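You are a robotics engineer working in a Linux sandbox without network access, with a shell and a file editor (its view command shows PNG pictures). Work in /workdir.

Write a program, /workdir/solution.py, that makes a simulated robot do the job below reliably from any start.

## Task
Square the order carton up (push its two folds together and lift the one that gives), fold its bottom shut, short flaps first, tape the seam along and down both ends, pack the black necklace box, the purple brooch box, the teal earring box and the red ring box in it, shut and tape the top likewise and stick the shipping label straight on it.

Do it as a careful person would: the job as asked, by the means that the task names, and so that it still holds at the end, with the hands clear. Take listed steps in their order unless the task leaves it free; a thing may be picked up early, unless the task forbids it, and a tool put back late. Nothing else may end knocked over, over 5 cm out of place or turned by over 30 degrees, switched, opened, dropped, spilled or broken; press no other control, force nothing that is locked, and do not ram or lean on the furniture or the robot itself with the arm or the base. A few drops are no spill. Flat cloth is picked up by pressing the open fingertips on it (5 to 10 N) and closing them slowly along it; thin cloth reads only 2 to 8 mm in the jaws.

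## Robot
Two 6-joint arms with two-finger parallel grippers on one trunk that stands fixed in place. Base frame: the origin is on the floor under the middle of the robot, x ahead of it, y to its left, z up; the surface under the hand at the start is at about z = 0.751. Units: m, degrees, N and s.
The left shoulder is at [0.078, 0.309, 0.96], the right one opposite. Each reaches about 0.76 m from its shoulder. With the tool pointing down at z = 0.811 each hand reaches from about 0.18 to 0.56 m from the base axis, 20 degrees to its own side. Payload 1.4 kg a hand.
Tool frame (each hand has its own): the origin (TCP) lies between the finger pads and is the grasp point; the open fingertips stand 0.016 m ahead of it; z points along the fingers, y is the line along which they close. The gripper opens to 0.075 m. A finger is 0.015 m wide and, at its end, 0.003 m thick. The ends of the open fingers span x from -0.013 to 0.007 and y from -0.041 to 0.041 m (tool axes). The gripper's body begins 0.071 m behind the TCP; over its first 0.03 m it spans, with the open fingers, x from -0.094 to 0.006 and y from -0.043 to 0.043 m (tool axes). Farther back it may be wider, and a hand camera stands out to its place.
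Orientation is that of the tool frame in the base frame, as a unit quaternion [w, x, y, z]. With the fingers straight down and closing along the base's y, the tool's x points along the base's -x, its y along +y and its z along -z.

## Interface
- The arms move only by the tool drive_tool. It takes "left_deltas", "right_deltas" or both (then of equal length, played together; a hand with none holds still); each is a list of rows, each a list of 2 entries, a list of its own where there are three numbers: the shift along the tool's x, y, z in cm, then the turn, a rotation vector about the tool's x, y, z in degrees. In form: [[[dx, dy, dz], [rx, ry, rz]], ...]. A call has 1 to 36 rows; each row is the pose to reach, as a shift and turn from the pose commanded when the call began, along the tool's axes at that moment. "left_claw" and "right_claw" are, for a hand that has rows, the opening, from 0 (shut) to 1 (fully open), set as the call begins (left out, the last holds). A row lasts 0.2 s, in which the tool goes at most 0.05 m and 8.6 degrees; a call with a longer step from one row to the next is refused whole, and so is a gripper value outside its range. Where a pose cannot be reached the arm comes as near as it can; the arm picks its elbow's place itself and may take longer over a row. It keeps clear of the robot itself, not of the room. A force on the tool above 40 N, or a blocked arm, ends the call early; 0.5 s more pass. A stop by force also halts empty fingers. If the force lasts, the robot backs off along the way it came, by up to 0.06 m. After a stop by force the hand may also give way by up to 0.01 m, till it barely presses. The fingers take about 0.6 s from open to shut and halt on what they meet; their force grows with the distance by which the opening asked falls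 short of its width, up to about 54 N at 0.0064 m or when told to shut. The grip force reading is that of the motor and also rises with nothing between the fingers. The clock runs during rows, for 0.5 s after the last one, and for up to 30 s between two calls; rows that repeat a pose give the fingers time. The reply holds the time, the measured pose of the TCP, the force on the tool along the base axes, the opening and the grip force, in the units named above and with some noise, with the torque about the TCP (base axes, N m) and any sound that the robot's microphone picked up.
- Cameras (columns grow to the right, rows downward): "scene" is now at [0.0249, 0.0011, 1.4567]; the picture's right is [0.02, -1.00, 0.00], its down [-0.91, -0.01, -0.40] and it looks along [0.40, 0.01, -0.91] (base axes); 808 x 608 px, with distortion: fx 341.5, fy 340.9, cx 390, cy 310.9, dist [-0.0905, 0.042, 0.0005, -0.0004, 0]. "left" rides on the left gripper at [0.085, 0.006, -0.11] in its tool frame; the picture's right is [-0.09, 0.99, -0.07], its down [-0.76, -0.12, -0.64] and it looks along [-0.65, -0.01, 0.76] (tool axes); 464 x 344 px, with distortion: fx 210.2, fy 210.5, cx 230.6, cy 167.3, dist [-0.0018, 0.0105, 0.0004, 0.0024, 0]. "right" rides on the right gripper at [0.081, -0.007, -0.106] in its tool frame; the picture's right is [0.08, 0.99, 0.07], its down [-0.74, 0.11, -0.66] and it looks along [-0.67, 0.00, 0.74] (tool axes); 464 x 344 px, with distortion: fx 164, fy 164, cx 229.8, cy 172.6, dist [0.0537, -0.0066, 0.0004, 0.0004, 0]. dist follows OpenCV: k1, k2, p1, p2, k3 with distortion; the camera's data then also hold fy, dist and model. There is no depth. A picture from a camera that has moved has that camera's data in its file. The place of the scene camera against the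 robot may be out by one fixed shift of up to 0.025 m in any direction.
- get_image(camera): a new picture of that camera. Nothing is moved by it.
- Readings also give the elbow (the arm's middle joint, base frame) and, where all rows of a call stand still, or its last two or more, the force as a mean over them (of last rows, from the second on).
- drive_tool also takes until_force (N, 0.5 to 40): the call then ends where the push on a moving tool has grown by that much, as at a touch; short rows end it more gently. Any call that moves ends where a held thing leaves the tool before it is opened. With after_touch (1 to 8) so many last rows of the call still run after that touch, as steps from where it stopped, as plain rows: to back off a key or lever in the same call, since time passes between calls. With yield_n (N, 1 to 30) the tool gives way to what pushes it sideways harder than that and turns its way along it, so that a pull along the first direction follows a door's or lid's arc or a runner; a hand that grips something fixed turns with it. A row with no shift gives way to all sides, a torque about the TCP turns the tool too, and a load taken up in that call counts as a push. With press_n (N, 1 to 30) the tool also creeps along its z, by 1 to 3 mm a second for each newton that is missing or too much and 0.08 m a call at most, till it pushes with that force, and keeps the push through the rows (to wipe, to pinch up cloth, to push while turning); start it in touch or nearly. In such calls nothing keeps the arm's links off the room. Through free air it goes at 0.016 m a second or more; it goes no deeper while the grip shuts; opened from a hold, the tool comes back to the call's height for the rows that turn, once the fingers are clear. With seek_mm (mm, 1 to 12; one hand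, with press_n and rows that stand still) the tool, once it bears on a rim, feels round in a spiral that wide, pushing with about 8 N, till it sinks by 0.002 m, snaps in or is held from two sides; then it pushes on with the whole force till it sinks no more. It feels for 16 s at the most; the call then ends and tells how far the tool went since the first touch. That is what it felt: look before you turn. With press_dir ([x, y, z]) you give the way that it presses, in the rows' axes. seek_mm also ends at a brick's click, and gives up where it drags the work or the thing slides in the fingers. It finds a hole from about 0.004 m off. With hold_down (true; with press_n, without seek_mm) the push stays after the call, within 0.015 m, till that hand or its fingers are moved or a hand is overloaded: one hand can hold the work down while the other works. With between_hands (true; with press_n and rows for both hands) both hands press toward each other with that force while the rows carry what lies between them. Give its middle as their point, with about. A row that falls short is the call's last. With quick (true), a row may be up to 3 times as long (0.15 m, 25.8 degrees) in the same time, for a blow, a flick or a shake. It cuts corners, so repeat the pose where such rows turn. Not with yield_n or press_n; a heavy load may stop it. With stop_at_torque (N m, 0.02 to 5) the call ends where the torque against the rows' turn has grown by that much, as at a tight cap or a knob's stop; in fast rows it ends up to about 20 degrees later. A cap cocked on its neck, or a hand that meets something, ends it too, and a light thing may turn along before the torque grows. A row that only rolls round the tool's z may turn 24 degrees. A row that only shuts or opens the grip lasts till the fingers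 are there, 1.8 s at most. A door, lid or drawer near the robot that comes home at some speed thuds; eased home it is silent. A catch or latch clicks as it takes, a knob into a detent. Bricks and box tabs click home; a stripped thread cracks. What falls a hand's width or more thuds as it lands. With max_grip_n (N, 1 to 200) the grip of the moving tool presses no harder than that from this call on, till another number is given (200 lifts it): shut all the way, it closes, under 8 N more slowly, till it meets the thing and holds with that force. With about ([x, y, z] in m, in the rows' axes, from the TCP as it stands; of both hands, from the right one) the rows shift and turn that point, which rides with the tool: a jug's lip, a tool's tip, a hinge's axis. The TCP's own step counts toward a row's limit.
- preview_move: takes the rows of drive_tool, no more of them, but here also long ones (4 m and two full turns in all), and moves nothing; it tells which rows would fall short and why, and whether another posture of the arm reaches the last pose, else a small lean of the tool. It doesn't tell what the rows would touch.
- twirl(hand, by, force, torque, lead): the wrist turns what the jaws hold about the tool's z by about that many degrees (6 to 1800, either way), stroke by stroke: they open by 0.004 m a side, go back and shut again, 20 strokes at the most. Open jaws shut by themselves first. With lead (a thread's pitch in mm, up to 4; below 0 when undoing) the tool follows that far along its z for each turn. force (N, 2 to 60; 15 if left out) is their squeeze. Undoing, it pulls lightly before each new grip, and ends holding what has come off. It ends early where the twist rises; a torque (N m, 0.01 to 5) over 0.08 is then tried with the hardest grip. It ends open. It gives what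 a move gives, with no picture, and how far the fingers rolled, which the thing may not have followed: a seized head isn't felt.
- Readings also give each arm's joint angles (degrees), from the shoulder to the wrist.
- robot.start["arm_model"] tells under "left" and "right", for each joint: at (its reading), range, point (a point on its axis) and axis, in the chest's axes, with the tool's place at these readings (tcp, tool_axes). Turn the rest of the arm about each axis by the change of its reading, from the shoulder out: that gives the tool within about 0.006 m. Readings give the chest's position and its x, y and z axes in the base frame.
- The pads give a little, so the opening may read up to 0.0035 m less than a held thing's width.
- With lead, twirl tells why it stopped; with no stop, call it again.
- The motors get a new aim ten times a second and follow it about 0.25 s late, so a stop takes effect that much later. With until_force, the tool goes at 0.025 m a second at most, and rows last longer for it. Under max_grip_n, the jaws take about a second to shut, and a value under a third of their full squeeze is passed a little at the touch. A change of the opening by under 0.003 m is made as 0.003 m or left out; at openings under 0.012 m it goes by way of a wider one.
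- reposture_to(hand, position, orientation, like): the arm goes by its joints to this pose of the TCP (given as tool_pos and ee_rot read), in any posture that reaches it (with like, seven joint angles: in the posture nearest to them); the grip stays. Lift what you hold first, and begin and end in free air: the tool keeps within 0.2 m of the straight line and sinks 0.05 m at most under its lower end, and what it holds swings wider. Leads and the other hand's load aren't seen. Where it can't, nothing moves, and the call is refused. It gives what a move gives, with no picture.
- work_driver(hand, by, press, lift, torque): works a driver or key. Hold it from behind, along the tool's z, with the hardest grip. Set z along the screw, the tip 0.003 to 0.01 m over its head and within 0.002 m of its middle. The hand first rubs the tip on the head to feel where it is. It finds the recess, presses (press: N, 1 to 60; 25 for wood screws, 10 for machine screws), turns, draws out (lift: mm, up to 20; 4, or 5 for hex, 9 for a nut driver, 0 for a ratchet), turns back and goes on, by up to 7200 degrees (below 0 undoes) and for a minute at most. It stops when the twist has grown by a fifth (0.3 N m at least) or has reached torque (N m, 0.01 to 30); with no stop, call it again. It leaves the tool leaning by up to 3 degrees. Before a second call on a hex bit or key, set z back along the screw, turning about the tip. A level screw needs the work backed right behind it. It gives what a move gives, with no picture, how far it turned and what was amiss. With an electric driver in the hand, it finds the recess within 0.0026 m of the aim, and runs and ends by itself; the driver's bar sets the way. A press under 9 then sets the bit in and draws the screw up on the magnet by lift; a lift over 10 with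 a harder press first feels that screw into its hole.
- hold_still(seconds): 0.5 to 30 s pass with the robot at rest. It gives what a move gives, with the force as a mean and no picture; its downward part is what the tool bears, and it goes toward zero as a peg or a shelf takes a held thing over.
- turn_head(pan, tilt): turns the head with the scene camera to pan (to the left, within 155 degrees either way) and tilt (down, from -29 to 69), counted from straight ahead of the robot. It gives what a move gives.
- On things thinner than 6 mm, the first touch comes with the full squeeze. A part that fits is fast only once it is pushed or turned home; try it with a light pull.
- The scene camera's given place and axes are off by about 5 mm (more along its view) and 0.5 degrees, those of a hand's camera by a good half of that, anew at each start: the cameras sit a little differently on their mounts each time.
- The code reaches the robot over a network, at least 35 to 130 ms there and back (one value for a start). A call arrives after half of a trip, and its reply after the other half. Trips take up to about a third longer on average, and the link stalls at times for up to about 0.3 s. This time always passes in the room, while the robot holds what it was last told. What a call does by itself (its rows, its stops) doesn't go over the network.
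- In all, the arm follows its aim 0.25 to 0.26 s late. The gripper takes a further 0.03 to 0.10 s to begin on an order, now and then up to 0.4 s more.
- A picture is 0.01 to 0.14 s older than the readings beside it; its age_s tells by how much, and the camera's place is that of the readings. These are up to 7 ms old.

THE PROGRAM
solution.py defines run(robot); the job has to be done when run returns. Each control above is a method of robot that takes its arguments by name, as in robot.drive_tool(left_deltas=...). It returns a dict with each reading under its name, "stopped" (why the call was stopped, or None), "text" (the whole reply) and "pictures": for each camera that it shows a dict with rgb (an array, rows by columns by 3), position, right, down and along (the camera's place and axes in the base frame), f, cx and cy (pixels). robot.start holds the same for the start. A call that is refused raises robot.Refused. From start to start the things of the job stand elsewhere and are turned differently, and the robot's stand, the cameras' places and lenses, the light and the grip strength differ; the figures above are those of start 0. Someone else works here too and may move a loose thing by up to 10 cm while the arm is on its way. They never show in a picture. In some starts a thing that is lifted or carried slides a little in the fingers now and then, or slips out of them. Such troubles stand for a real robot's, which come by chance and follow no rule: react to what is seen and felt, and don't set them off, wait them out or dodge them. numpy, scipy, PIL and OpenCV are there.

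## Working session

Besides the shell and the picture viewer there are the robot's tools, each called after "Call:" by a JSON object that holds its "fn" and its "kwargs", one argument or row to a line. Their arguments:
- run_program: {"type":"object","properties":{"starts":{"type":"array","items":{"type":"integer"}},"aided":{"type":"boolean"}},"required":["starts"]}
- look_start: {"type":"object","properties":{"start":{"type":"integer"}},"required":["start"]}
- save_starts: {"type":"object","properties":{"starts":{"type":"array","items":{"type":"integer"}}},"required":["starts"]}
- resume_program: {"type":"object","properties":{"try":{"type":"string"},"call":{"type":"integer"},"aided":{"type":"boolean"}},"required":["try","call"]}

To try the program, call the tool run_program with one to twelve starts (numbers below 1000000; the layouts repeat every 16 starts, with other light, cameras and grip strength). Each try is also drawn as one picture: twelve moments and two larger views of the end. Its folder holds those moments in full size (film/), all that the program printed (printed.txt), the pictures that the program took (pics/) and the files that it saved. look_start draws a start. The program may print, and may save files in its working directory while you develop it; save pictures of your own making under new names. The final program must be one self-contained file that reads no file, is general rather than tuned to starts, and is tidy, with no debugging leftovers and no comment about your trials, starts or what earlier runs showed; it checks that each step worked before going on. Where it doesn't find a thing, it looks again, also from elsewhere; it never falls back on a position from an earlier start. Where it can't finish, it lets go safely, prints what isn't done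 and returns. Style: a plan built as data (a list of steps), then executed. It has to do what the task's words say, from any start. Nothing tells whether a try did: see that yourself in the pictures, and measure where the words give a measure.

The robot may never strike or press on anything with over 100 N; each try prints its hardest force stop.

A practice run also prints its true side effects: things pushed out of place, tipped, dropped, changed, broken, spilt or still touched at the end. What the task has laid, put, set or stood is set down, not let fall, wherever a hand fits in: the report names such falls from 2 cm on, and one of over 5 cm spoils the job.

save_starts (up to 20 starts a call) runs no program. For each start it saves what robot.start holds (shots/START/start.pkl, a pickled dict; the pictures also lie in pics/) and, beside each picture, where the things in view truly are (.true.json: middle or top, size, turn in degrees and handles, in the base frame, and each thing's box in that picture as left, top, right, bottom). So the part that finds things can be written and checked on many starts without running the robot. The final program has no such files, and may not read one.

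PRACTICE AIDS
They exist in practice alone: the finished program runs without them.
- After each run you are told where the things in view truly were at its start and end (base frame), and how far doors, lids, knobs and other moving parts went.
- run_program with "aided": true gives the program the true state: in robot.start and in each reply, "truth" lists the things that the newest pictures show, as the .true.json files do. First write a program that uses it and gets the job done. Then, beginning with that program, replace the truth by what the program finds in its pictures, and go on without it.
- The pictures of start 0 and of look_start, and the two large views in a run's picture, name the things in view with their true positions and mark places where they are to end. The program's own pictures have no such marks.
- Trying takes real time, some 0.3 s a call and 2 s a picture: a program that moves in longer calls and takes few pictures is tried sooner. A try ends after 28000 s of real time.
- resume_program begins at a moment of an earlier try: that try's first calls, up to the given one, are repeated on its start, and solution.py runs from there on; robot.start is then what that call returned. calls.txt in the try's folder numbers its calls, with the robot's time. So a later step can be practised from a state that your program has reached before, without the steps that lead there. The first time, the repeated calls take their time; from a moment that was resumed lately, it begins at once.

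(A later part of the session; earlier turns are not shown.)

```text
truly, at the start (base frame, m): order carton middle [0.502, -0.057, 0.743], turned -98.0 degrees; black necklace box middle [0.356, 0.255, 0.756], turned -67.0 degrees; order carton inside top [0.46, -0.052, 0.817], turned -98.0 degrees; purple brooch box middle [0.378, 0.132, 0.758], turned -14.0 degrees; teal earring box middle [0.491, 0.148, 0.757], turned -79.0 degrees; red ring box middle [0.484, 0.244, 0.762], turned -101.0 degrees; shipping label middle [0.602, 0.173, 0.817], turned -91.0 degrees; order carton back bottom flap middle [0.4, -0.19, 0.752], turned to 0.0 degrees (shut 90.0, open 0.0); order carton front bottom flap middle [0.419, -0.046, 0.743], turned to 0.0 degrees (shut 90.0, open 0.0); order carton left bottom flap middle [0.426, -0.014, 0.749], turned to 0.0 degrees (shut 90.0, open 0.0); order carton back wall middle [0.483, -0.201, 0.752], turned to 178.0 degrees (shut 90.0, open 0.0); order carton left wall middle [0.506, -0.025, 0.749], turned to 2.0 degrees (shut 90.0, open 0.0); order carton back top flap middle [0.567, -0.212, 0.752], turned to 0.0 degrees (shut 90.0, open 0.0); order carton front top flap middle [0.586, -0.069, 0.743], turned to 0.0 degrees (shut 90.0, open 0.0); order carton left top flap middle [0.587, -0.036, 0.749], turned to 0.0 degrees (shut 90.0, open 0.0); label feeder middle [0.628, 0.172, 0.779], turned -91.0 degrees
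truly, at the end (base frame, m): order carton middle [0.4, -0.265, 0.791], turned 136.0 degrees; red ring box middle [0.49, -0.27, 0.768], turned 42.0 degrees; shipping label middle [0.436, -0.232, 0.84], turned -133.0 degrees; order carton front top flap middle [0.426, -0.239, 0.838], turned to 90.3 degrees (shut 90.0, open 0.0); order carton left top flap middle [0.501, -0.26, 0.835], turned to 90.0 degrees (shut 90.0, open 0.0); order slip middle [0.56, 0.454, 0.742], turned -145.0 degrees; flower brooch middle [0.552, 0.572, 0.747], turned -175.0 degrees; order carton right top flap middle [0.401, -0.163, 0.835], turned to 90.0 degrees (shut 90.0, open 0.0); order carton left wall middle [0.528, -0.286, 0.791], turned to 89.6 degrees (shut 90.0, open 0.0); order carton back top flap middle [0.477, -0.184, 0.838], turned to 90.3 degrees (shut 90.0, open 0.0); order carton right wall middle [0.375, -0.137, 0.791], turned to 89.6 degrees (shut 90.0, open 0.0); red tape gun middle [0.596, -0.411, 0.771], turned 5.0 degrees; bead bracelet middle [0.564, 0.673, 0.748]
truly, parts that move: order carton back bottom flap turns from 90 (shut) to 0 (open) degrees: 0 at the start, -5 to 90.3 on the way, 90 at the end; order carton front bottom flap turns from 90 (shut) to 0 (open) degrees: 0 at the start, -0.4 to 90.4 on the way, 90.1 at the end; order carton left bottom flap turns from 90 (shut) to 0 (open) degrees: 0 at the start, 0 to 162.9 on the way, 89.7 at the end; order carton back wall turns from 90 (shut) to 0 (open) degrees: 178 at the start, 45 to 178 on the way, 90.4 at the end; order carton left wall turns from 90 (shut) to 0 (open) degrees: 2 at the start, 2 to 135 on the way, 89.6 at the end; order carton back top flap turns from 90 (shut) to 0 (open) degrees: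 0 at the start, -2.1 to 90.3 on the way, 90.3 at the end; order carton front top flap turns from 90 (shut) to 0 (open) degrees: 0 at the start, -0.8 to 90.3 on the way, 90.3 at the end; order carton left top flap turns from 90 (shut) to 0 (open) degrees: 0 at the start, -0.2 to 128.5 on the way, 90 at the end
Trouble while trying to pack the purple brooch box: the purple brooch box is not between the fingers.
Trouble while trying to shut and tape its top: the tape gun is not in the hand.
Trouble while trying to shut and tape its top: a move was stopped (stopped in row 7 (right hand): the force on the tool passed its limit at 40 N (the readings are from after the stop); the commanded pose is now the measured one).
Trouble while trying to shut and tape its top: the carton has been moved.
Trouble while trying to shut and tape its top: a long flap has jammed.
Trouble while trying to shut and tape its top: a long flap has jammed.
The order is packed, taped and labelled.

start 7119: the program ran to its end; ended at 842 s after 485 calls; force stops 0; side effects: none; picture: runs/140_start7119/film.png
truly, at the start (base frame, m): order carton middle [0.456, -0.072, 0.743], turned -88.0 degrees; black necklace box middle [0.349, 0.254, 0.755], turned 80.0 degrees; order carton inside top [0.414, -0.074, 0.817], turned -88.0 degrees; purple brooch box middle [0.334, 0.165, 0.757], turned -141.0 degrees; teal earring box middle [0.449, 0.18, 0.756], turned -123.0 degrees; red ring box middle [0.473, 0.311, 0.761], turned -74.0 degrees; shipping label middle [0.594, 0.181, 0.816], turned -79.0 degrees; order carton left bottom flap middle [0.374, -0.043, 0.749], turned to 0.0 degrees (shut 90.0, open 0.0); order carton front bottom flap middle [0.372, -0.075,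 0.743], turned to 0.0 degrees (shut 90.0, open 0.0); order carton left wall middle [0.454, -0.04, 0.749], turned to 2.0 degrees (shut 90.0, open 0.0); order carton back bottom flap middle [0.377, -0.22, 0.751], turned to 0.0 degrees (shut 90.0, open 0.0); order carton back wall middle [0.461, -0.217, 0.751], turned to 178.0 degrees (shut 90.0, open 0.0); order carton left top flap middle [0.535, -0.037, 0.749], turned to 0.0 degrees (shut 90.0, open 0.0); order carton front top flap middle [0.54, -0.069, 0.743], turned to 0.0 degrees (shut 90.0, open 0.0); label feeder middle [0.62, 0.186, 0.779], turned -79.0 degrees; order carton back top flap middle [0.545, -0.214, 0.751], turned to 0.0 degrees (shut 90.0, open 0.0)
truly, at the end (base frame, m): order carton middle [0.401, -0.267, 0.79], turned 133.0 degrees; red ring box middle [0.491, -0.275, 0.767], turned -43.0 degrees; shipping label middle [0.436, -0.234, 0.839], turned -136.0 degrees; order slip middle [0.536, 0.469, 0.741], turned -84.0 degrees; order carton front top flap middle [0.428, -0.242, 0.837], turned to 90.3 degrees (shut 90.0, open 0.0); flower brooch middle [0.518, 0.578, 0.746], turned -174.0 degrees; order carton left top flap middle [0.501, -0.266, 0.834], turned to 90.0 degrees (shut 90.0, open 0.0); order carton left wall middle [0.527, -0.292, 0.79], turned to 88.0 degrees (shut 90.0, open 0.0); red tape gun middle [0.541, -0.386, 0.77], turned 27.0 degrees; order carton right top flap middle [0.406, -0.163, 0.834], turned to 90.0 degrees (shut 90.0, open 0.0); bead bracelet middle [0.527, 0.679, 0.747]; order carton back top flap middle [0.479, -0.187, 0.837], turned to 90.3 degrees (shut 90.0, open 0.0); gift box lid middle [0.648, 0.587, 0.768], turned -171.0 degrees; hang tag middle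 [0.662, 0.463, 0.741], turned -79.0 degrees
truly, parts that move: order carton left bottom flap turns from 90 (shut) to 0 (open) degrees: 0 at the start, 0 to 163.7 on the way, 89.8 at the end; order carton front bottom flap turns from 90 (shut) to 0 (open) degrees: 0 at the start, -1.5 to 90.4 on the way, 90.1 at the end; order carton left wall turns from 90 (shut) to 0 (open) degrees: 2 at the start, 2 to 135 on the way, 88 at the end; order carton back bottom flap turns from 90 (shut) to 0 (open) degrees: 0 at the start, -6.5 to 90.3 on the way, 90.1 at the end; order carton back wall turns from 90 (shut) to 0 (open) degrees: 178 at the start, 45 to 178 on the way, 92 at the end; order carton left top flap turns from 90 (shut) to 0 (open) degrees: 0 at the start, -0.2 to 128.5 on the way, 90 at the end; order carton front top flap turns from 90 (shut) to 0 (open) degrees: 0 at the start, -1.1 to 90.3 on the way, 90.3 at the end; order carton back top flap turns from 90 (shut) to 0 (open) degrees: 0 at the start, -3.3 to 90.3 on the way, 90.3 at the end
The order is packed, taped and labelled.

start 7122: the program ran to its end; ended at 951 s after 525 calls; force stops 0; side effects: none; picture: runs/140_start7122/film.png
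truly, at the start (base frame, m): order carton middle [0.402, -0.263, 0.756], turned -14.0 degrees; black necklace box middle [0.342, 0.07, 0.769], turned -110.0 degrees; order carton inside top [0.392, -0.304, 0.83], turned -14.0 degrees; purple brooch box middle [0.332, -0.029, 0.771], turned 73.0 degrees; teal earring box middle [0.425, -0.071, 0.77], turned -86.0 degrees; red ring box middle [0.472, 0.055, 0.775], turned -76.0 degrees; shipping label middle [0.575, -0.05, 0.83], turned -101.0 degrees; order carton left bottom flap middle [0.351, -0.333, 0.762], turned to 0.0 degrees (shut 90.0, open 0.0); order carton left wall middle [0.37, -0.255, 0.762], turned to 2.0 degrees (shut 90.0, open 0.0); order carton front bottom flap middle [0.381, -0.345, 0.756], turned to 0.0 degrees (shut 90.0, open 0.0); order carton left top flap middle [0.389, -0.177, 0.762], turned to 0.0 degrees (shut 90.0, open 0.0); order carton front top flap middle [0.422, -0.181, 0.756], turned to 0.0 degrees (shut 90.0, open 0.0); flower brooch middle [0.557, 0.351, 0.76], turned 176.0 degrees; bead bracelet middle [0.583, 0.449, 0.761]; order slip middle [0.557, 0.229, 0.755], turned -62.0 degrees; order carton back bottom flap middle [0.522, -0.379, 0.765], turned to 0.0 degrees (shut 90.0, open 0.0)
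truly, at the end (base frame, m): order carton middle [0.394, -0.265, 0.804], turned 132.0 degrees; order carton inside top [0.45, -0.216, 0.762], turned 132.0 degrees; red ring box middle [0.481, -0.278, 0.781], turned 130.0 degrees; shipping label middle [0.426, -0.232, 0.853], turned -139.0 degrees; red tape gun middle [0.43, -0.61, 0.784], turned 16.0 degrees; order carton front top flap middle [0.422, -0.241, 0.851], turned to 90.3 degrees (shut 90.0, open 0.0); flower brooch middle [0.557, 0.351, 0.76], turned 176.0 degrees; bead bracelet middle [0.583, 0.449, 0.761]; order carton left top flap middle [0.493, -0.267, 0.848], turned to 90.0 degrees (shut 90.0, open 0.0); order carton left wall middle [0.518, -0.294, 0.804], turned to 87.5 degrees (shut 90.0, open 0.0); order slip middle [0.557, 0.229, 0.755], turned -62.0 degrees; order carton right top flap middle [0.402, -0.161, 0.848], turned to 90.0 degrees (shut 90.0, open 0.0); order carton back top flap middle [0.474, -0.187, 0.851], turned to 90.3 degrees (shut 90.0, open 0.0); gift box lid middle [0.686, 0.337, 0.782], turned 179.0 degrees; order carton right wall middle [0.377, -0.134, 0.804], turned to 87.5 degrees (shut 90.0, open 0.0)
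truly, parts that move: order carton left bottom flap turns from 90 (shut) to 0 (open) degrees: 0 at the start, 0 to 163.7 on the way, 89.8 at the end; order carton left wall turns from 90 (shut) to 0 (open) degrees: 2 at the start, 2 to 135 on the way, 87.5 at the end; order carton front bottom flap turns from 90 (shut) to 0 (open) degrees: 0 at the start, -6.1 to 90.4 on the way, 90.1 at the end; order carton left top flap turns from 90 (shut) to 0 (open) degrees: 0 at the start, -0.1 to 128.5 on the way, 90 at the end; order carton front top flap turns from 90 (shut) to 0 (open) degrees: 0 at the start, -0.6 to 90.3 on the way, 90.3 at the end; order carton back bottom flap turns from 90 (shut) to 0 (open) degrees: 0 at the start, -6.6 to 90.3 on the way, 90.1 at the end; order carton back top flap turns from 90 (shut) to 0 (open) degrees: 0 at the start, -3.1 to 90.3 on the way, 90.3 at the end; order carton back wall turns from 90 (shut) to 0 (open) degrees: 178 at the start, 45 to 178 on the way, 92.5 at the end
The order is packed, taped and labelled.

start 7143: the program ran to its end; ended at 876 s after 483 calls; force stops 0; side effects: none; picture: runs/140_start7143/film.png
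truly, at the start (base frame, m): order carton middle [0.462, -0.236, 0.755], turned -105.0 degrees; black necklace box middle [0.317, 0.195, 0.767], turned -85.0 degrees; order carton inside top [0.421, -0.225, 0.829], turned -105.0 degrees; purple brooch box middle [0.315, 0.069, 0.769], turned -83.0 degrees; teal earring box middle [0.455, 0.046, 0.768], turned -87.0 degrees; red ring box middle [0.437, 0.135, 0.773], turned -79.0 degrees; shipping label middle [0.57, 0.08, 0.829], turned -85.0 degrees; order carton left bottom flap middle [0.392, -0.183, 0.761], turned to 0.0 degrees (shut 90.0, open 0.0); order carton front bottom flap middle [0.381, -0.214, 0.755], turned to 0.0 degrees (shut 90.0, open 0.0); order carton back bottom flap middle [0.342, -0.353, 0.763], turned to 0.0 degrees (shut 90.0, open 0.0); order carton left wall middle [0.47, -0.204, 0.761], turned to 2.0 degrees (shut 90.0, open 0.0); order carton back wall middle [0.423, -0.376, 0.763], turned to 178.0 degrees (shut 90.0, open 0.0); order carton left top flap middle [0.548, -0.226, 0.761], turned to 0.0 degrees (shut 90.0, open 0.0); order carton front top flap middle [0.543, -0.258, 0.755], turned to 0.0 degrees (shut 90.0, open 0.0); label feeder middle [0.596, 0.082, 0.791], turned -85.0 degrees; order carton back top flap middle [0.504, -0.398, 0.763], turned to 0.0 degrees (shut 90.0, open 0.0)
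truly, at the end (base frame, m): order carton middle [0.404, -0.264, 0.802], turned 134.0 degrees; red ring box middle [0.492, -0.269, 0.78], turned 45.0 degrees; shipping label middle [0.437, -0.23, 0.851], turned -136.0 degrees; flower brooch middle [0.506, 0.476, 0.758], turned -175.0 degrees; order slip middle [0.523, 0.356, 0.754], turned -37.0 degrees; bead bracelet middle [0.517, 0.577, 0.759]; order carton front top flap middle [0.431, -0.239, 0.849], turned to 90.3 degrees (shut 90.0, open 0.0); order carton left top flap middle [0.503, -0.262, 0.846], turned to 90.0 degrees (shut 90.0, open 0.0); red tape gun middle [0.551, -0.497, 0.782], turned 17.0 degrees; gift box lid middle [0.636, 0.482, 0.78], turned -172.0 degrees; order carton left wall middle [0.53, -0.287, 0.802], turned to 87.3 degrees (shut 90.0, open 0.0); gift box middle [0.636, 0.482, 0.768], turned -172.0 degrees; order carton right top flap middle [0.408, -0.159, 0.846], turned to 90.0 degrees (shut 90.0, open 0.0); hang tag middle [0.647, 0.358, 0.754], turned -80.0 degrees; order carton back top flap middle [0.48, -0.182, 0.85], turned to 90.3 degrees (shut 90.0, open 0.0)
truly, parts that move: order carton left bottom flap turns from 90 (shut) to 0 (open) degrees: 0 at the start, 0 to 161.7 on the way, 89.9 at the end; order carton front bottom flap turns from 90 (shut) to 0 (open) degrees: 0 at the start, -4.9 to 90.4 on the way, 90 at the end; order carton back bottom flap turns from 90 (shut) to 0 (open) degrees: 0 at the start, -8.6 to 90.3 on the way, 90 at the end; order carton left wall turns from 90 (shut) to 0 (open) degrees: 2 at the start, 2 to 135 on the way, 87.3 at the end; order carton back wall turns from 90 (shut) to 0 (open) degrees: 178 at the start, 45 to 178 on the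 way, 92.7 at the end; order carton left top flap turns from 90 (shut) to 0 (open) degrees: 0 at the start, -0.4 to 128.6 on the way, 90 at the end; order carton front top flap turns from 90 (shut) to 0 (open) degrees: 0 at the start, -0.7 to 90.3 on the way, 90.3 at the end; order carton back top flap turns from 90 (shut) to 0 (open) degrees: 0 at the start, -3 to 90.3 on the way, 90.3 at the end
The order is packed, taped and labelled.

start 7157: the program ran to its end; ended at 922 s after 509 calls; force stops 0; side effects: none; picture: runs/140_start7157/film.png
truly, at the start (base frame, m): order carton middle [0.475, -0.264, 0.758], turned -75.0 degrees; black necklace box middle [0.454, 0.093, 0.771], turned 178.0 degrees; order carton inside top [0.435, -0.275, 0.832], turned -75.0 degrees; purple brooch box middle [0.391, -0.053, 0.773], turned -123.0 degrees; teal earring box middle [0.516, -0.046, 0.772], turned -81.0 degrees; red ring box middle [0.558, 0.049, 0.777], turned -83.0 degrees; shipping label middle [0.644, -0.043, 0.832], turned -112.0 degrees; order carton left bottom flap middle [0.389, -0.253, 0.764], turned to 0.0 degrees (shut 90.0, open 0.0); order carton front bottom flap middle [0.394, -0.286, 0.758], turned to 0.0 degrees (shut 90.0, open 0.0); order carton left wall middle [0.467, -0.232, 0.764], turned to 2.0 degrees (shut 90.0, open 0.0); order carton back bottom flap middle [0.432, -0.426, 0.767], turned to 0.0 degrees (shut 90.0, open 0.0); order carton left top flap middle [0.545, -0.211, 0.764], turned to 0.0 degrees (shut 90.0, open 0.0); order carton front top flap middle [0.557, -0.242, 0.758], turned to 0.0 degrees (shut 90.0, open 0.0); order carton back wall middle [0.513, -0.404, 0.767], turned to 178.0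 degrees (shut 90.0, open 0.0); order carton back top flap middle [0.594, -0.382, 0.767], turned to 0.0 degrees (shut 90.0, open 0.0); flower brooch middle [0.652, 0.35, 0.761], turned 176.0 degrees
truly, at the end (base frame, m): order carton middle [0.405, -0.265, 0.805], turned 133.0 degrees; red ring box middle [0.492, -0.276, 0.783], turned 132.0 degrees; shipping label middle [0.439, -0.233, 0.854], turned -137.0 degrees; order carton front top flap middle [0.432, -0.241, 0.853], turned to 90.3 degrees (shut 90.0, open 0.0); red tape gun middle [0.515, -0.598, 0.786], turned 24.0 degrees; order carton left top flap middle [0.503, -0.265, 0.85], turned to 90.0 degrees (shut 90.0, open 0.0); order carton left wall middle [0.529, -0.291, 0.805], turned to 87.3 degrees (shut 90.0, open 0.0); order carton right top flap middle [0.411, -0.16, 0.85], turned to 90.0 degrees (shut 90.0, open 0.0); flower brooch middle [0.652, 0.35, 0.761], turned 176.0 degrees; order carton back top flap middle [0.482, -0.185, 0.853], turned to 90.3 degrees (shut 90.0, open 0.0); bead bracelet middle [0.678, 0.449, 0.763]; order carton right wall middle [0.385, -0.134, 0.805], turned to 87.3 degrees (shut 90.0, open 0.0)
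truly, parts that move: order carton left bottom flap turns from 90 (shut) to 0 (open) degrees: 0 at the start, 0 to 162.4 on the way, 89.8 at the end; order carton front bottom flap turns from 90 (shut) to 0 (open) degrees: 0 at the start, -0.7 to 90.4 on the way, 90 at the end; order carton left wall turns from 90 (shut) to 0 (open) degrees: 2 at the start, 2 to 135 on the way, 87.3 at the end; order carton back bottom flap turns from 90 (shut) to 0 (open) degrees: 0 at the start, -6.7 to 90.3 on the way, 90 at the end; order carton left top flap turns from 90 (shut) to 0 (open) degrees: 0 at the start, -0.3 to 128.5 on the way, 90 at the end; order carton front top flap turns from 90 (shut) to 0 (open) degrees: 0 at the start, -1.3 to 90.3 on the way, 90.3 at the end; order carton back wall turns from 90 (shut) to 0 (open) degrees: 178 at the start, 45 to 178 on the way, 92.7 at the end; order carton back top flap turns from 90 (shut) to 0 (open) degrees: 0 at the start, -1.8 to 90.3 on the way, 90.3 at the end
The order is packed, taped and labelled.

start 7178: the program ran to its end; ended at 853 s after 363 calls; force stops 0; side effects: none; picture: runs/140_start7178/film.png
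truly, at the start (base frame, m): order carton middle [0.531, -0.232, 0.758], turned -111.0 degrees; black necklace box middle [0.4, 0.118, 0.77], turned 75.0 degrees; order carton inside top [0.492, -0.217, 0.832], turned -111.0 degrees; purple brooch box middle [0.342, -0.016, 0.772], turned 149.0 degrees; teal earring box middle [0.52, -0.013, 0.771], turned -88.0 degrees; red ring box middle [0.525, 0.101, 0.776], turned -51.0 degrees; shipping label middle [0.628, -0.027, 0.831], turned -96.0 degrees; order carton back bottom flap middle [0.399, -0.336, 0.766], turned to 0.0 degrees (shut 90.0, open 0.0); order carton front bottom flap middle [0.452, -0.201, 0.758], turned to 0.0 degrees (shut 90.0, open 0.0); order carton left bottom flap middle [0.468, -0.172, 0.764], turned to 0.0 degrees (shut 90.0, open 0.0); order carton back wall middle [0.478, -0.367, 0.766], turned to 178.0 degrees (shut 90.0, open 0.0); order carton left wall middle [0.543, -0.202, 0.764], turned to 2.0 degrees (shut 90.0, open 0.0); order carton back top flap middle [0.556, -0.398, 0.766], turned to 0.0 degrees (shut 90.0, open 0.0); order carton front top flap middle [0.609, -0.263, 0.758], turned to 0.0 degrees (shut 90.0, open 0.0); order carton left top flap middle [0.618, -0.232, 0.764], turned to 0.0 degrees (shut 90.0, open 0.0); flower brooch middle [0.639, 0.374, 0.761], turned 174.0 degrees
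truly, at the end (base frame, m): order carton middle [0.351, -0.333, 0.805], turned 97.0 degrees; black necklace box middle [0.363, 0.091, 0.777], turned 89.0 degrees; purple brooch box middle [0.374, 0.212, 0.772], turned -90.0 degrees; teal earring box middle [0.52, -0.013, 0.771], turned -88.0 degrees; red ring box middle [0.525, 0.101, 0.776], turned -51.0 degrees; shipping label middle [0.628, -0.027, 0.831], turned -96.0 degrees; order carton front top flap middle [0.35, -0.334, 0.889], turned to -1.0 degrees (shut 90.0, open 0.0); order carton left top flap middle [0.438, -0.427, 0.886], turned to 0.0 degrees (shut 90.0, open 0.0); order carton left wall middle [0.438, -0.427, 0.805], turned to 87.3 degrees (shut 90.0, open 0.0); order carton left bottom flap middle [0.431, -0.39, 0.761], turned to 90.0 degrees (shut 90.0, open 0.0); order carton back top flap middle [0.497, -0.308, 0.889], turned to -0.0 degrees (shut 90.0, open 0.0); order carton right top flap middle [0.41, -0.216, 0.886], turned to 1.2 degrees (shut 90.0, open 0.0); red tape gun middle [0.504, -0.578, 0.785], turned 17.0 degrees; order carton back wall middle [0.497, -0.308, 0.805], turned to 92.7 degrees (shut 90.0, open 0.0); order carton back bottom flap middle [0.461, -0.313, 0.758], turned to 90.3 degrees (shut 90.0, open 0.0); order carton right wall middle [0.411, -0.215, 0.805], turned to 87.3 degrees (shut 90.0, open 0.0)
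truly, parts that move: order carton back bottom flap turns from 90 (shut) to 0 (open) degrees: 0 at the start, -5.1 to 90.3 on the way, 90.3 at the end; order carton front bottom flap turns from 90 (shut) to 0 (open) degrees: 0 at the start, -1.6 to 90.4 on the way, 90.3 at the end; order carton left bottom flap turns from 90 (shut) to 0 (open) degrees: 0 at the start, -0.3 to 165.2 on the way, 90 at the end; order carton back wall turns from 90 (shut) to 0 (open) degrees: 178 at the start, 45 to 178 on the way, 92.7 at the end; order carton left wall turns from 90 (shut) to 0 (open) degrees: 2 at the start, 2 to 135 on the way, 87.3 at the end; order carton back top flap turns from 90 (shut) to 0 (open) degrees: 0 at the start, 0 to 1.5 on the way, -0 at the end; order carton front top flap turns from 90 (shut) to 0 (open) degrees: 0 at the start, -1.4 to 1.5 on the way, -1 at the end; order carton left top flap turns from 90 (shut) to 0 (open) degrees: 0 at the start, 0 to 0 on the way, 0 at the end
Trouble while trying to pack the black necklace box: the black necklace box is not between the fingers.
Trouble while trying to pack the black necklace box: the black necklace box is not to be seen.
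Trouble while trying to pack the black necklace box: the left arm is too short for a move.
Trouble while trying to pack the black necklace box: the black necklace box is not to be seen.
Trouble while trying to pack the black necklace box: the black necklace box is not to be seen.
Trouble while trying to pack the black necklace box: the black necklace box is not to be seen.
Trouble while trying to pack the black necklace box: the black necklace box is not to be seen.
Given up, because the black necklace box is not to be seen. Not done: pack the black necklace box; pack the purple brooch box; pack the teal earring box; pack the red ring box; shut and tape its top; stick the shipping label on it; leave the tape gun as it lay.
```

```bash
cd /workdir && cmp solution.py dev/final_139.txt && echo same; ls runs | grep '^140' ; cat runs/140_start7178/printed.txt; ls runs/140_start7178/pics | grep png | tail -60; tail -60 runs/140_start7178/calls.txt | cut -c1-200
```

```text
same
140_start7001
140_start7019
140_start7036
140_start7055
140_start7065
140_start7083
140_start7100
140_start7119
140_start7122
140_start7143
140_start7157
140_start7178
Trouble while trying to pack the black necklace box: the black necklace box is not between the fingers.
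Trouble while trying to pack the black necklace box: the black necklace box is not to be seen.
Trouble while trying to pack the black necklace box: the left arm is too short for a move.
Trouble while trying to pack the black necklace box: the black necklace box is not to be seen.
Trouble while trying to pack the black necklace box: the black necklace box is not to be seen.
Trouble while trying to pack the black necklace box: the black necklace box is not to be seen.
Trouble while trying to pack the black necklace box: the black necklace box is not to be seen.
Given up, because the black necklace box is not to be seen. Not done: pack the black necklace box; pack the purple brooch box; pack the teal earring box; pack the red ring box; shut and tape its top; stick the shipping label on it; leave the tape gun as it lay.
240_scene.png
243_scene.png
260_scene.png
261_scene.png
263_scene.png
270_scene.png
271_scene.png
273_right.png
281_scene.png
282_scene.png
283_scene.png
284_scene.png
285_scene.png
288_left.png
292_right.png
296_scene.png
297_scene.png
298_scene.png
299_scene.png
300_scene.png
303_left.png
306_scene.png
307_scene.png
308_scene.png
309_scene.png
310_scene.png
313_right.png
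317_left.png
321_left.png
323_scene.png
326_left.png
330_right.png
334_left.png
336_scene.png
339_right.png
342_left.png
344_scene.png
347_left.png
351_right.png
355_scene.png
356_scene.png
357_scene.png
358_scene.png
359_scene.png
362_left.png
366_right.png
369_scene.png
370_scene.png
371_scene.png
372_scene.png
373_scene.png
376_left.png
380_right.png
383_scene.png
384_scene.png
385_scene.png
386_scene.png
387_scene.png
390_left.png
394_right.png
304 645.7 s get_image
305 656.1 s drive_tool
306 657.0 s drive_tool
307 657.1 s get_image
308 661.7 s drive_tool
309 668.8 s drive_tool
310 668.9 s get_image
311 675.5 s drive_tool
312 675.6 s get_image
313 684.0 s drive_tool
314 684.8 s drive_tool
315 684.9 s get_image
316 687.2 s drive_tool
317 699.0 s drive_tool
318 699.9 s drive_tool
319 700.0 s get_image
320 705.7 s drive_tool
321 712.0 s hold_still
322 712.1 s get_image
323 714.4 s get_image
324 714.9 s get_image
325 717.0 s get_image
326 722.4 s get_image
327 731.0 s drive_tool
328 731.8 s drive_tool
329 731.9 s get_image
330 734.4 s drive_tool
331 746.4 s drive_tool
332 747.2 s drive_tool
333 747.3 s get_image
334 753.1 s drive_tool
335 759.1 s hold_still
336 759.2 s get_image
337 761.4 s get_image
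338 761.9 s get_image
339 764.1 s get_image
340 769.5 s get_image
341 777.6 s drive_tool
342 778.4 s drive_tool
343 778.5 s get_image
344 780.8 s drive_tool
345 792.6 s drive_tool
346 793.4 s drive_tool
347 793.5 s get_image
348 799.3 s drive_tool
349 805.6 s hold_still
350 805.7 s get_image
351 807.9 s get_image
352 808.5 s get_image
353 811.3 s get_image
354 816.6 s get_image
355 825.0 s drive_tool
356 825.8 s drive_tool
357 826.1 s get_image
358 828.5 s drive_tool
359 840.4 s drive_tool
360 841.2 s drive_tool
361 841.3 s get_image
362 847.1 s drive_tool
363 853.4 s hold_still
```

```bash
cd /workdir && cat dev/pack.py; cat dev/see.py
```

```text
# ---------------------------------------------------------------- packing

# Where a box is set down in the carton (along, across), at which end the hand's camera is, the hand's pitch and lean,
# the grip's offset from the box's middle, and how far the box is then slid across.
Slot = namedtuple("Slot", "along across end pitch lean offset slide")
SLOTS = {"black necklace box": Slot(-0.03, 0.01, -1, 16, 11, -0.007, -0.052),
         "purple brooch box": Slot(-0.048, 0.02, -1, 15, 17, -0.02, 0),
         "teal earring box": Slot(0.052, 0.015, 1, 17, 13, -0.014, 0.03),
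         "red ring box": Slot(0.068, -0.014, 1, 7, -7, -0.003, 0)}
BOX_GRIP, BOX_ROOM = 18, 0.022


def box_grasp(box, way, pitch, offset, lean=0.0, deep=0.0):
    R = turn(Z, way) @ box.R
    return box.p + R @ [offset, 0, box.size[2] / 2 - deep], R @ turn(X, lean) @ turn(Y, -pitch) @ frame(-Z, x=X)


def grasp_ways(box):
    return range(0, 360, 90 if box.size[0] == box.size[1] else 180)


def from_label(job, points):
    """How near some points come to the space under the label, whose glue side is bare where it stands out from the feeder."""
    label = job.things["label"]
    return distances(points, Block(label.p - FEEDER[2] / 2 * Z, label.R, [*LABEL[:2], FEEDER[2]]).blocks()).min()


def grasp_cost(job, hand, name, box, pose):
    room, gap = job.room, min(FULL_GAP, box.size[1] + BOX_ROOM)
    others, table = room.blocks([name, "table"]), np.array(room.things["table"])
    return (sum(room.squeeze({hand: p}, gap, others, 0.015, table) for p in (pose, raised(pose, 0.06)))
            + 6 * max(0, 1 - from_label(job, hand_balls(pose, gap)[:, :3]) / 0.012) ** 2)


def past_neighbours(job, hand, name, pose):
    """A grasp moved a little to the side if a finger would otherwise come down on another thing."""
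    def aside(by):
        return pose[0] + by * pose[1][:, 1] * LEVEL, pose[1]

    return aside(min((0, -0.005, 0.005), key=lambda by: grasp_cost(job, hand, name, job.things[name], aside(by)) + 350 * abs(by)))


def grasp_to_pack(job, name, box):
    holds = [(way, SLOTS[name].pitch, SLOTS[name].offset, 0, -0.002) for way in grasp_ways(box)]
    return min((grasp_cost(job, "right", name, box, box_grasp(box, *hold)), hold) for hold in holds)


def grasp_to_pass(job, name, box, hand="left"):
    """The handiest grasp. Fingers that lean sideways hold a box by its edges only, which counts against them."""
    found = [(tune(lambda x: grasp_cost(job, hand, name, box, box_grasp(box, way, *x)),
                   [-10, 0, 0], [15, (box.size[0] - 0.04) / 6, 5], 4, 12), way) for way in grasp_ways(box)]
    return min((cost + (lean / 10) ** 2, cost, (way, pitch, offset, lean)) for ((pitch, offset, lean), cost), way in found)[1:]


def check_held(job, hand, name):
    check(-0.006 < job.arm[hand].gap - job.things[name].size[1] < 0.0065, f"the {name} is not between the fingers")


def pick_box(job, hand, name, choose):
    for _ in range(4):
        box = job.things[name]
        job.hold = choose(job, name, box)[1]
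        job.go(hand, raised(box_grasp(box, *job.hold), 0.06), min(FULL_GAP, box.size[1] + BOX_ROOM))
        seen = see_box(job, name, hand)
        box = job.note(name, max((seen.shifted([0, 0, way]) for way in grasp_ways(seen)), key=lambda alike: np.sum(alike.R * box.R)))
        pose = box_grasp(box, *job.hold)
        if (np.array(apart(raised(pose, 0.06), job.arm[hand].aim)) < [0.01, 8]).all():
            break
    else:
        raise Trouble(f"the {name} does not lie still")
    log('  aside', np.round(1000 * (past_neighbours(job, hand, name, pose)[0] - pose[0])), np.round(job.hold, 3), [round(grasp_cost(job, hand, name, box, (pose[0] + by * pose[1][:, 1] * LEVEL, pose[1])), 1) for by in (-0.005, 0, 0.005)])
    pose = past_neighbours(job, hand, name, pose)
    job.move({hand: [raised(pose, 0.035), pose]}, step=0.015)
    job.jaws(hand, 0, max_grip_n=BOX_GRIP)
    check_held(job, hand, name)
    job.room.carry(hand, name)
    out = NONE
    while from_label(job, filled(box.blocks()) + out) < 0.015:
        out = out - 0.01 * job.things["label"].R[:, 0]
    job.move({hand: [(pose[0] + out + up * Z, pose[1]) for up in (0.01, 0.05)]}, step=0.015)


def set_box_down(job, hand, usual=None, handy=False):
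    """Set the held box down near a place (x, y, yaw), or near where it was; if handy, so that the right hand can pack it."""
    name = job.room.carried[hand]
    box, (way, *hold) = job.things[name], job.hold[:3]

    def laid(x):
        return Block([x[0], x[1], box.p[2]], turn(Z, x[2]), box.size)

    def cost(x):
        return (grasp_cost(job, hand, name, laid(x), box_grasp(laid(x), 0, *hold)) + 3 * job.crowding(laid(x), name)
                + (handy and grasp_to_pack(job, name, laid(x))[0]))

    x, _ = tune(cost, usual or [*box.p[:2], bearing(box.R[:, 0]) + way], [0.03, 0.035, 20], 6, 20)
    pose = box_grasp(laid(x), 0, *hold)
    job.go(hand, raised(pose, 0.05))
    check_held(job, hand, name)
    job.move({hand: pose}, step=0.012)
    job.jaws(hand, box.size[1] + 0.018, max_grip_n=200)
    job.room.drop(hand)
    job.note(name, laid(x))
    job.move({hand: raised(pose, 0.05)})
    job.park(hand)
    see_box(job, name)


def make_room(job):
    """Put aside the boxes that lie where the carton is to be squared up."""
    needed = Block([*FOR_TUCKING[:2], job.room.level], turn(Z, FOR_TUCKING[2]), [LENGTH, WIDTH, DEPTH]).blocks()
    for name in BOXES:
        if distances(filled(job.things[name].blocks()), needed).min() < 0.02:
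            pick_box(job, "left", name, grasp_to_pass)
            set_box_down(job, "left", [0.37, 0.2, 180])


def is_inside(carton, box):
    return (np.abs((box.p - carton.p) @ carton.R)[:2] < [LENGTH / 2, WIDTH / 2]).all()


def find_in_carton(job, name, view, up=0.0):
    score, box = find_box(view, name, job.things[name].size, job.carton.p * LEVEL + (job.room.level + 2 * CARD + up) * Z, LENGTH / 2)
    return score * is_inside(job.carton, box), box


def is_packed(job, name):
    if name in job.room.things or name in job.fallen:
        return False
    try:
        return bool(see(job, name, partial(find_in_carton, job, name), 1.3, job.carton.p, "right"))
    except Trouble:
        return False
    finally:
        job.park("right")


def take_out_fallen_box(job, name):
    """A box that has slipped from the fingers is looked for; from the carton it is taken out again, to be packed properly."""
    if name not in job.fallen:
        return
    job.fallen.remove(name)
    score, box = find_on_table(job, job.look(), name, job.things[name].size, WORK, 0.4)
    note_seen(job, name, score, box, job.view, 'on the table?')
    if score > 2 and not is_inside(job.carton, box):
        job.note(name, box)
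        return
    view = look_down_on(job, "right", job.carton.p)
    score, box = best(find_in_carton(job, name, view, up) for up in (0, 0.03))
    note_seen(job, name, score, box, view, np.hstack(grasp_to_pass(job, name, box, "right")))
    if score < 1.5:
        return
    check(grasp_to_pass(job, name, box, "right")[0] < 9, f"the {name} cannot be taken up again")
    try:
        job.note(name, box)
        pick_box(job, "right", name, partial(grasp_to_pass, hand="right"))
    finally:
        job.room.things.pop(name, None)
    set_box_down(job, "right", beside_carton(job), handy=True)


def beside_carton(job):
    return [0.39, job.carton.p[1] + 0.23, 130]


def pack_box(job, name):
    slot, c = SLOTS[name], job.carton
    if grasp_to_pack(job, name, see_box(job, name))[0] > 2:
        pick_box(job, "left", name, grasp_to_pass)
        set_box_down(job, "left", beside_carton(job), handy=True)
    pick_box(job, "right", name, grasp_to_pack)
    _, width, height = job.things[name].size

    def inside(along, across, up, lean, behind):
        R = turn(X, lean)
        return (c.p + c.R @ ([along, across, up - DEPTH / 2 - 0.002] + R[:, 2] * behind),
                c.R @ R @ turn(Y, -slot.end * slot.pitch) @ frame(-Z, x=slot.end * X))

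    def fingertip(across, up=0.0):
        return inside(slot.along - slot.end * 0.006, across, height - 0.004 + up, 3 + 280 * across, TIP[2])

    along, low = slot.along + slot.end * slot.offset, 0.013 + abs(math.sin(math.radians(slot.lean))) * width / 2 + height / 2
    way_in = [inside(*key, height / 2 + 0.002) for key in (
        (along - 0.1 * slot.along, 0, 0.19 + height / 2, 8), (along, slot.across / 2, low + 0.07, (slot.lean + 8) / 2),
        (along, slot.across, low + 0.025, slot.lean), (along, slot.across, low, slot.lean))]
    job.go("right", way_in[0])
    check_held(job, "right", name)
    check_unmoved(job)
    job.move({"right": way_in[1:]}, step=0.012)
    job.jaws("right", width + 0.011, max_grip_n=200)
    job.room.drop("right")
    job.move({"right": way_in[2]}, step=0.012)
    if slot.slide:
        side = np.sign(slot.slide)
        first, last = slot.across - side * (width / 2 + 0.011), slot.across + slot.slide - side * (width / 2 + 0.004)
        job.move({"right": fingertip(slot.across, 0.026)}, step=0.01)
        job.jaws("right", 0)
        job.move({"right": [fingertip(first, 0.026), fingertip(first)]}, step=0.01)
        if side > 0:
            job.move({"right": [fingertip(last), fingertip(last - 0.006, 0.025)]}, step=0.01)
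        else:
            for k in (0.35, 0.7, 1):
                spread = inside(slot.along + 0.006, first + k * (0.016 - first), height - 0.004, 13 - 5 * k, TIP[2])
                job.move({"right": spread}, step=0.004, claws={"right": 0.95 * k})
            job.jaws("right", 0.03)
    job.move({"right": way_in[1::-1]}, step=0.02)


# ---------------------------------------------------------------- looking

EYE = np.array([0.083, 0, -0.108])
MOVED = "the carton has been moved"


def look_down_on(job, hand, spot):
    """A hand's picture of a spot from above."""
    arm, blocks = job.arm[hand], job.room.blocks()

    def cost(q):
        p, R = pose = arm.true_pose(q, 0)
        sight = spot - p - R @ EYE
        return (2 * job.room.squeeze({hand: pose}, FULL_GAP, blocks, 0.04) + np.sum((sight / 0.1 + 3.3 * Z) ** 2)
                + np.sum(((unit(sight) @ R - turn(Y, -18) @ Z) / 0.15) ** 2))

    job.go(hand, arm.true_pose(tune(cost, arm.USUAL, [35, 20, 25, 30, 25, 50], 12, 40)[0], 0), FULL_GAP)
    job.rig.grip({hand: arm.claw})
    view = job.look(hand)
    job.park(hand)
    return view


def see(job, name, find, enough, near, camera="scene"):
    """Find a thing with a camera; failing that, with the free hands out of the way, and then with their cameras."""
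    def views():
        yield job.look(camera)
        for hand in free:
            job.park(hand)
        yield job.look()
        for hand in free:
            with suppress(Trouble):
                yield look_down_on(job, hand, near * LEVEL + job.room.level * Z)

    free = [h for h in HANDS[::1 if near[1] > 0 else -1] if h not in job.room.carried and not job.arm[h].push.any()]
    for view in views():
        score, thing = find(view)
        note_seen(job, name, score, thing, view)
        if score > enough:
            return thing
    raise Trouble(f"the {name} is not to be seen")


def see_carton(job):
    """The carton as it should be by now; failing that, as it was last seen; failing that, turned or sheared otherwise."""
    def find(view):
        found = find_carton(view, job.carton, job.tints)
        if found[0] < 0.5 or job.troubles:
            found = best([found, find_carton(view, job.things["carton"], job.tints)])
        for known in dict.fromkeys([job.carton, job.things["carton"]]):
            if found[0] < 0.45:
                found = best([found, *(find_carton(view, guess, job.tints) for guess in variants(known))])
        return found

    note_carton(job, see(job, "carton", find, 0.42, job.carton.p))
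    follow_the_rest(job)
    return job.carton


def find_on_table(job, view, name, size, near, reach):
    """A box anywhere but among the machines."""
    def barred(places):
        back, feeder = (distances(places, np.array(job.room.things[machine])) for machine in ("back", "feeder"))
        return (back < 0.075) | (feeder < 0.012)

    return find_box(view, name, size, near * LEVEL + job.room.level * Z, reach, barred)


def follow_the_rest(job):
    """Keep track of the boxes and the gun as far as the last picture shows them."""
    for name, thing in job.things.items():
        if name in BOXES and name in job.room.things:
            score, box = find_on_table(job, job.view, name, thing.size, thing.p, 0.11)
            if score > 2 and np.linalg.norm(box.p - thing.p) > 0.01:
                note_seen(job, name, score, box, job.view, True)
                job.note(name, box)
    if "gun" in job.room.things:
        score, gun = find_gun(job.view, job.things["gun"].p * LEVEL + job.room.level * Z, 0.11)
        if score > 0.85 and np.linalg.norm(gun.p - job.things["gun"].p) > 0.01:
            note_seen(job, "tape gun", score, gun, job.view, True)
            note_gun(job, gun)


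def check_unmoved(job):
    """With the hands near it, the carton should still be where it was. A match that the earlier picture has as well does not count."""
    there, carton = find_carton(job.look(), job.carton, job.tints)
    here, before = (fit_edges(view, c.shifted, [0.002, 0.002, 1, 1] + [0.5] * 4, (2, 2))[0]
                    for view, c in ((job.view, job.carton), (job.without_arms(job.carton_view), carton)))
    note_seen(job, "carton", there, carton, job.view, 'here %.2f before %.2f gulf %.0f' % (here, before, 1000 * gulf(carton.place, job.carton.place)))
    check(gulf(carton.place, job.carton.place) < 0.01 or there < max(here, before) + 0.06 * (1 + job.troubles.count(MOVED)), MOVED)


def note_carton(job, carton):
    job.carton_view = job.view
    job.expect(job.note("carton", carton))


def note_gun(job, gun):
    """If the gun has been moved while it lay on the table, the place where it belongs has moved with it."""
    home, last = job.gun_home, job.things.get("gun")
    if home is None:
        job.gun_home, job.gun_colours = gun, gun_colours(job.view, gun)
    elif "gun" not in job.fallen and np.linalg.norm(gun.p - last.p) > 0.03:
        job.gun_home = Gun(home.p + gun.p - last.p, gun.R @ last.R.T @ home.R)
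    return job.note("gun", gun)


def see_gun(job, camera="scene"):
    def find(view):
        if "gun" not in job.fallen or camera in HANDS:
            return find_gun(view, near * LEVEL + floor, reach)
        score, gun = find_fallen_gun(view, near * LEVEL + floor, reach, job.gun_colours, job.carton.blocks())
        return score + 0.2, gun

    near, reach = (job.things["gun"].p, 0.16) if "gun" in job.room.things else (WORK - 0.42 * Y, 0.32)
    floor = job.room.level * Z
    return note_gun(job, see(job, "tape gun", find, 0.75, near, camera))


def see_box(job, name, camera="scene"):
    """A box near where it was, as it lay or upright; failing that, anywhere and on any face. In its old place a fainter match will do."""
    def find(view):
        score, found = best(find_on_table(job, view, name, lying, near, reach) for lying in {tuple(size), BOXES[name]})
        if score < 1.8:
            score, found = best(find_on_table(job, view, name, BOXES[name] @ order, WORK, 0.4) for order in np.array([[X, Y, Z], [X, Z, Y]]))
        return score + 0.4 * (np.linalg.norm(found.p - near) < 0.01), found

    box = job.things.get(name)
    near, size, reach = (box.p, box.size, 0.12) if box else (WORK + 0.1 * Y, BOXES[name], 0.3)
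    return job.note(name, see(job, name, find, 1.7, near, camera))


def see_label(job):
    near = WORK + [0.12, 0.06, job.room.level + FEEDER[2]]
    label = job.note("label", see(job, "label", lambda view: find_label(view, near, 0.28, range(-54, 55, 6)), 1.8, near))
    job.note("feeder", Block(label.p + label.R @ [0.026, 0, -FEEDER[2] / 2], label.R, FEEDER))
    return label


def check_gun_held(job):
    check(job.arm["right"].gap > 0.015, "the tape gun is not in the hand")


def see_held_gun(job):
    """Find the gun's place in the right hand and tell whether it sits well. With no hub to be seen, it hangs by its handle's end."""
    check_gun_held(job)
    view = job.rig.look("right")
    p, R = view.tool

    def model(x):
        S = R @ GUN_GRASP[1].T
        return Gun(p + S @ (x[:3] - GUN_GRASP[0]), S @ turn(Y, x[3]))

    def fit(z):
        shifts = np.outer(np.arange(-0.018, 0.019, 0.002), X) + z * Z
        x = np.r_[shifts[hub_contrast(view, model(np.zeros(4)), shifts).argmax()], 0]
        return fit_hub(view, model, x, np.array([0.01, 0.004, 0.015, 6]), (0.006, 0.004, 0.003))

    gun, miss = min(map(fit, (-0.03, -0.015, -0.005, 0.005, 0.015)), key=lambda found: found[1])
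    log('  held', np.round(1000 * ((gun.p - p) @ R @ GUN_GRASP[1].T + GUN_GRASP[0]), 1), rotvec(GUN_GRASP[1] @ R.T @ gun.R), '%.3f mm' % (1000 * miss), '%.2f' % hub_contrast(view, gun)[0])
    sits_well = hub_contrast(view, gun)[0] > min(0.4, miss / 0.00011)
    gun = job.note("gun", gun if sits_well else model(np.array([0.06, 0, -0.033, 0])))
    job.held = Gun((gun.p - p) @ R, R.T @ gun.R)
    job.room.carry("right", "gun")
    return sits_well


def see_held_label(job, way):
    """The label in the left hand, which should point a certain way."""
    p, R = job.arm["left"].pose
    for _ in range(2):
        share, label = find_held_label(job.rig.look("scene"), p + R @ TIP, way)
        note_seen(job, "label", share, label, job.view, 'droop %.0f' % math.degrees(math.asin(-label.R[2, 0])))
        if share > 0.3:
            return label
    raise Trouble("the label is not in the hand")


def look_around(job):
    """Learn the arms' and cameras' errors, and find the table and all things on it."""
    views, points = survey(job.rig)
    job.room = room = Room(job.rig, table_height(points))
    room.things["back"] = [backdrop(points)]
    note_carton(job, see(job, "flat carton", lambda view: find_flat_carton(view, room.level), 0.42, WORK - 0.2 * Y))
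    job.tints = tints(views[-1], job.carton)
    see_label(job)
    see_gun(job)
    for name in BOXES:
        see_box(job, name)
    job.park()


def knows_all_things(job):
    return all(name in job.things for name in BOXES)


def look_again(job):
    if knows_all_things(job):
        see_carton(job)
        see_gun(job)
```

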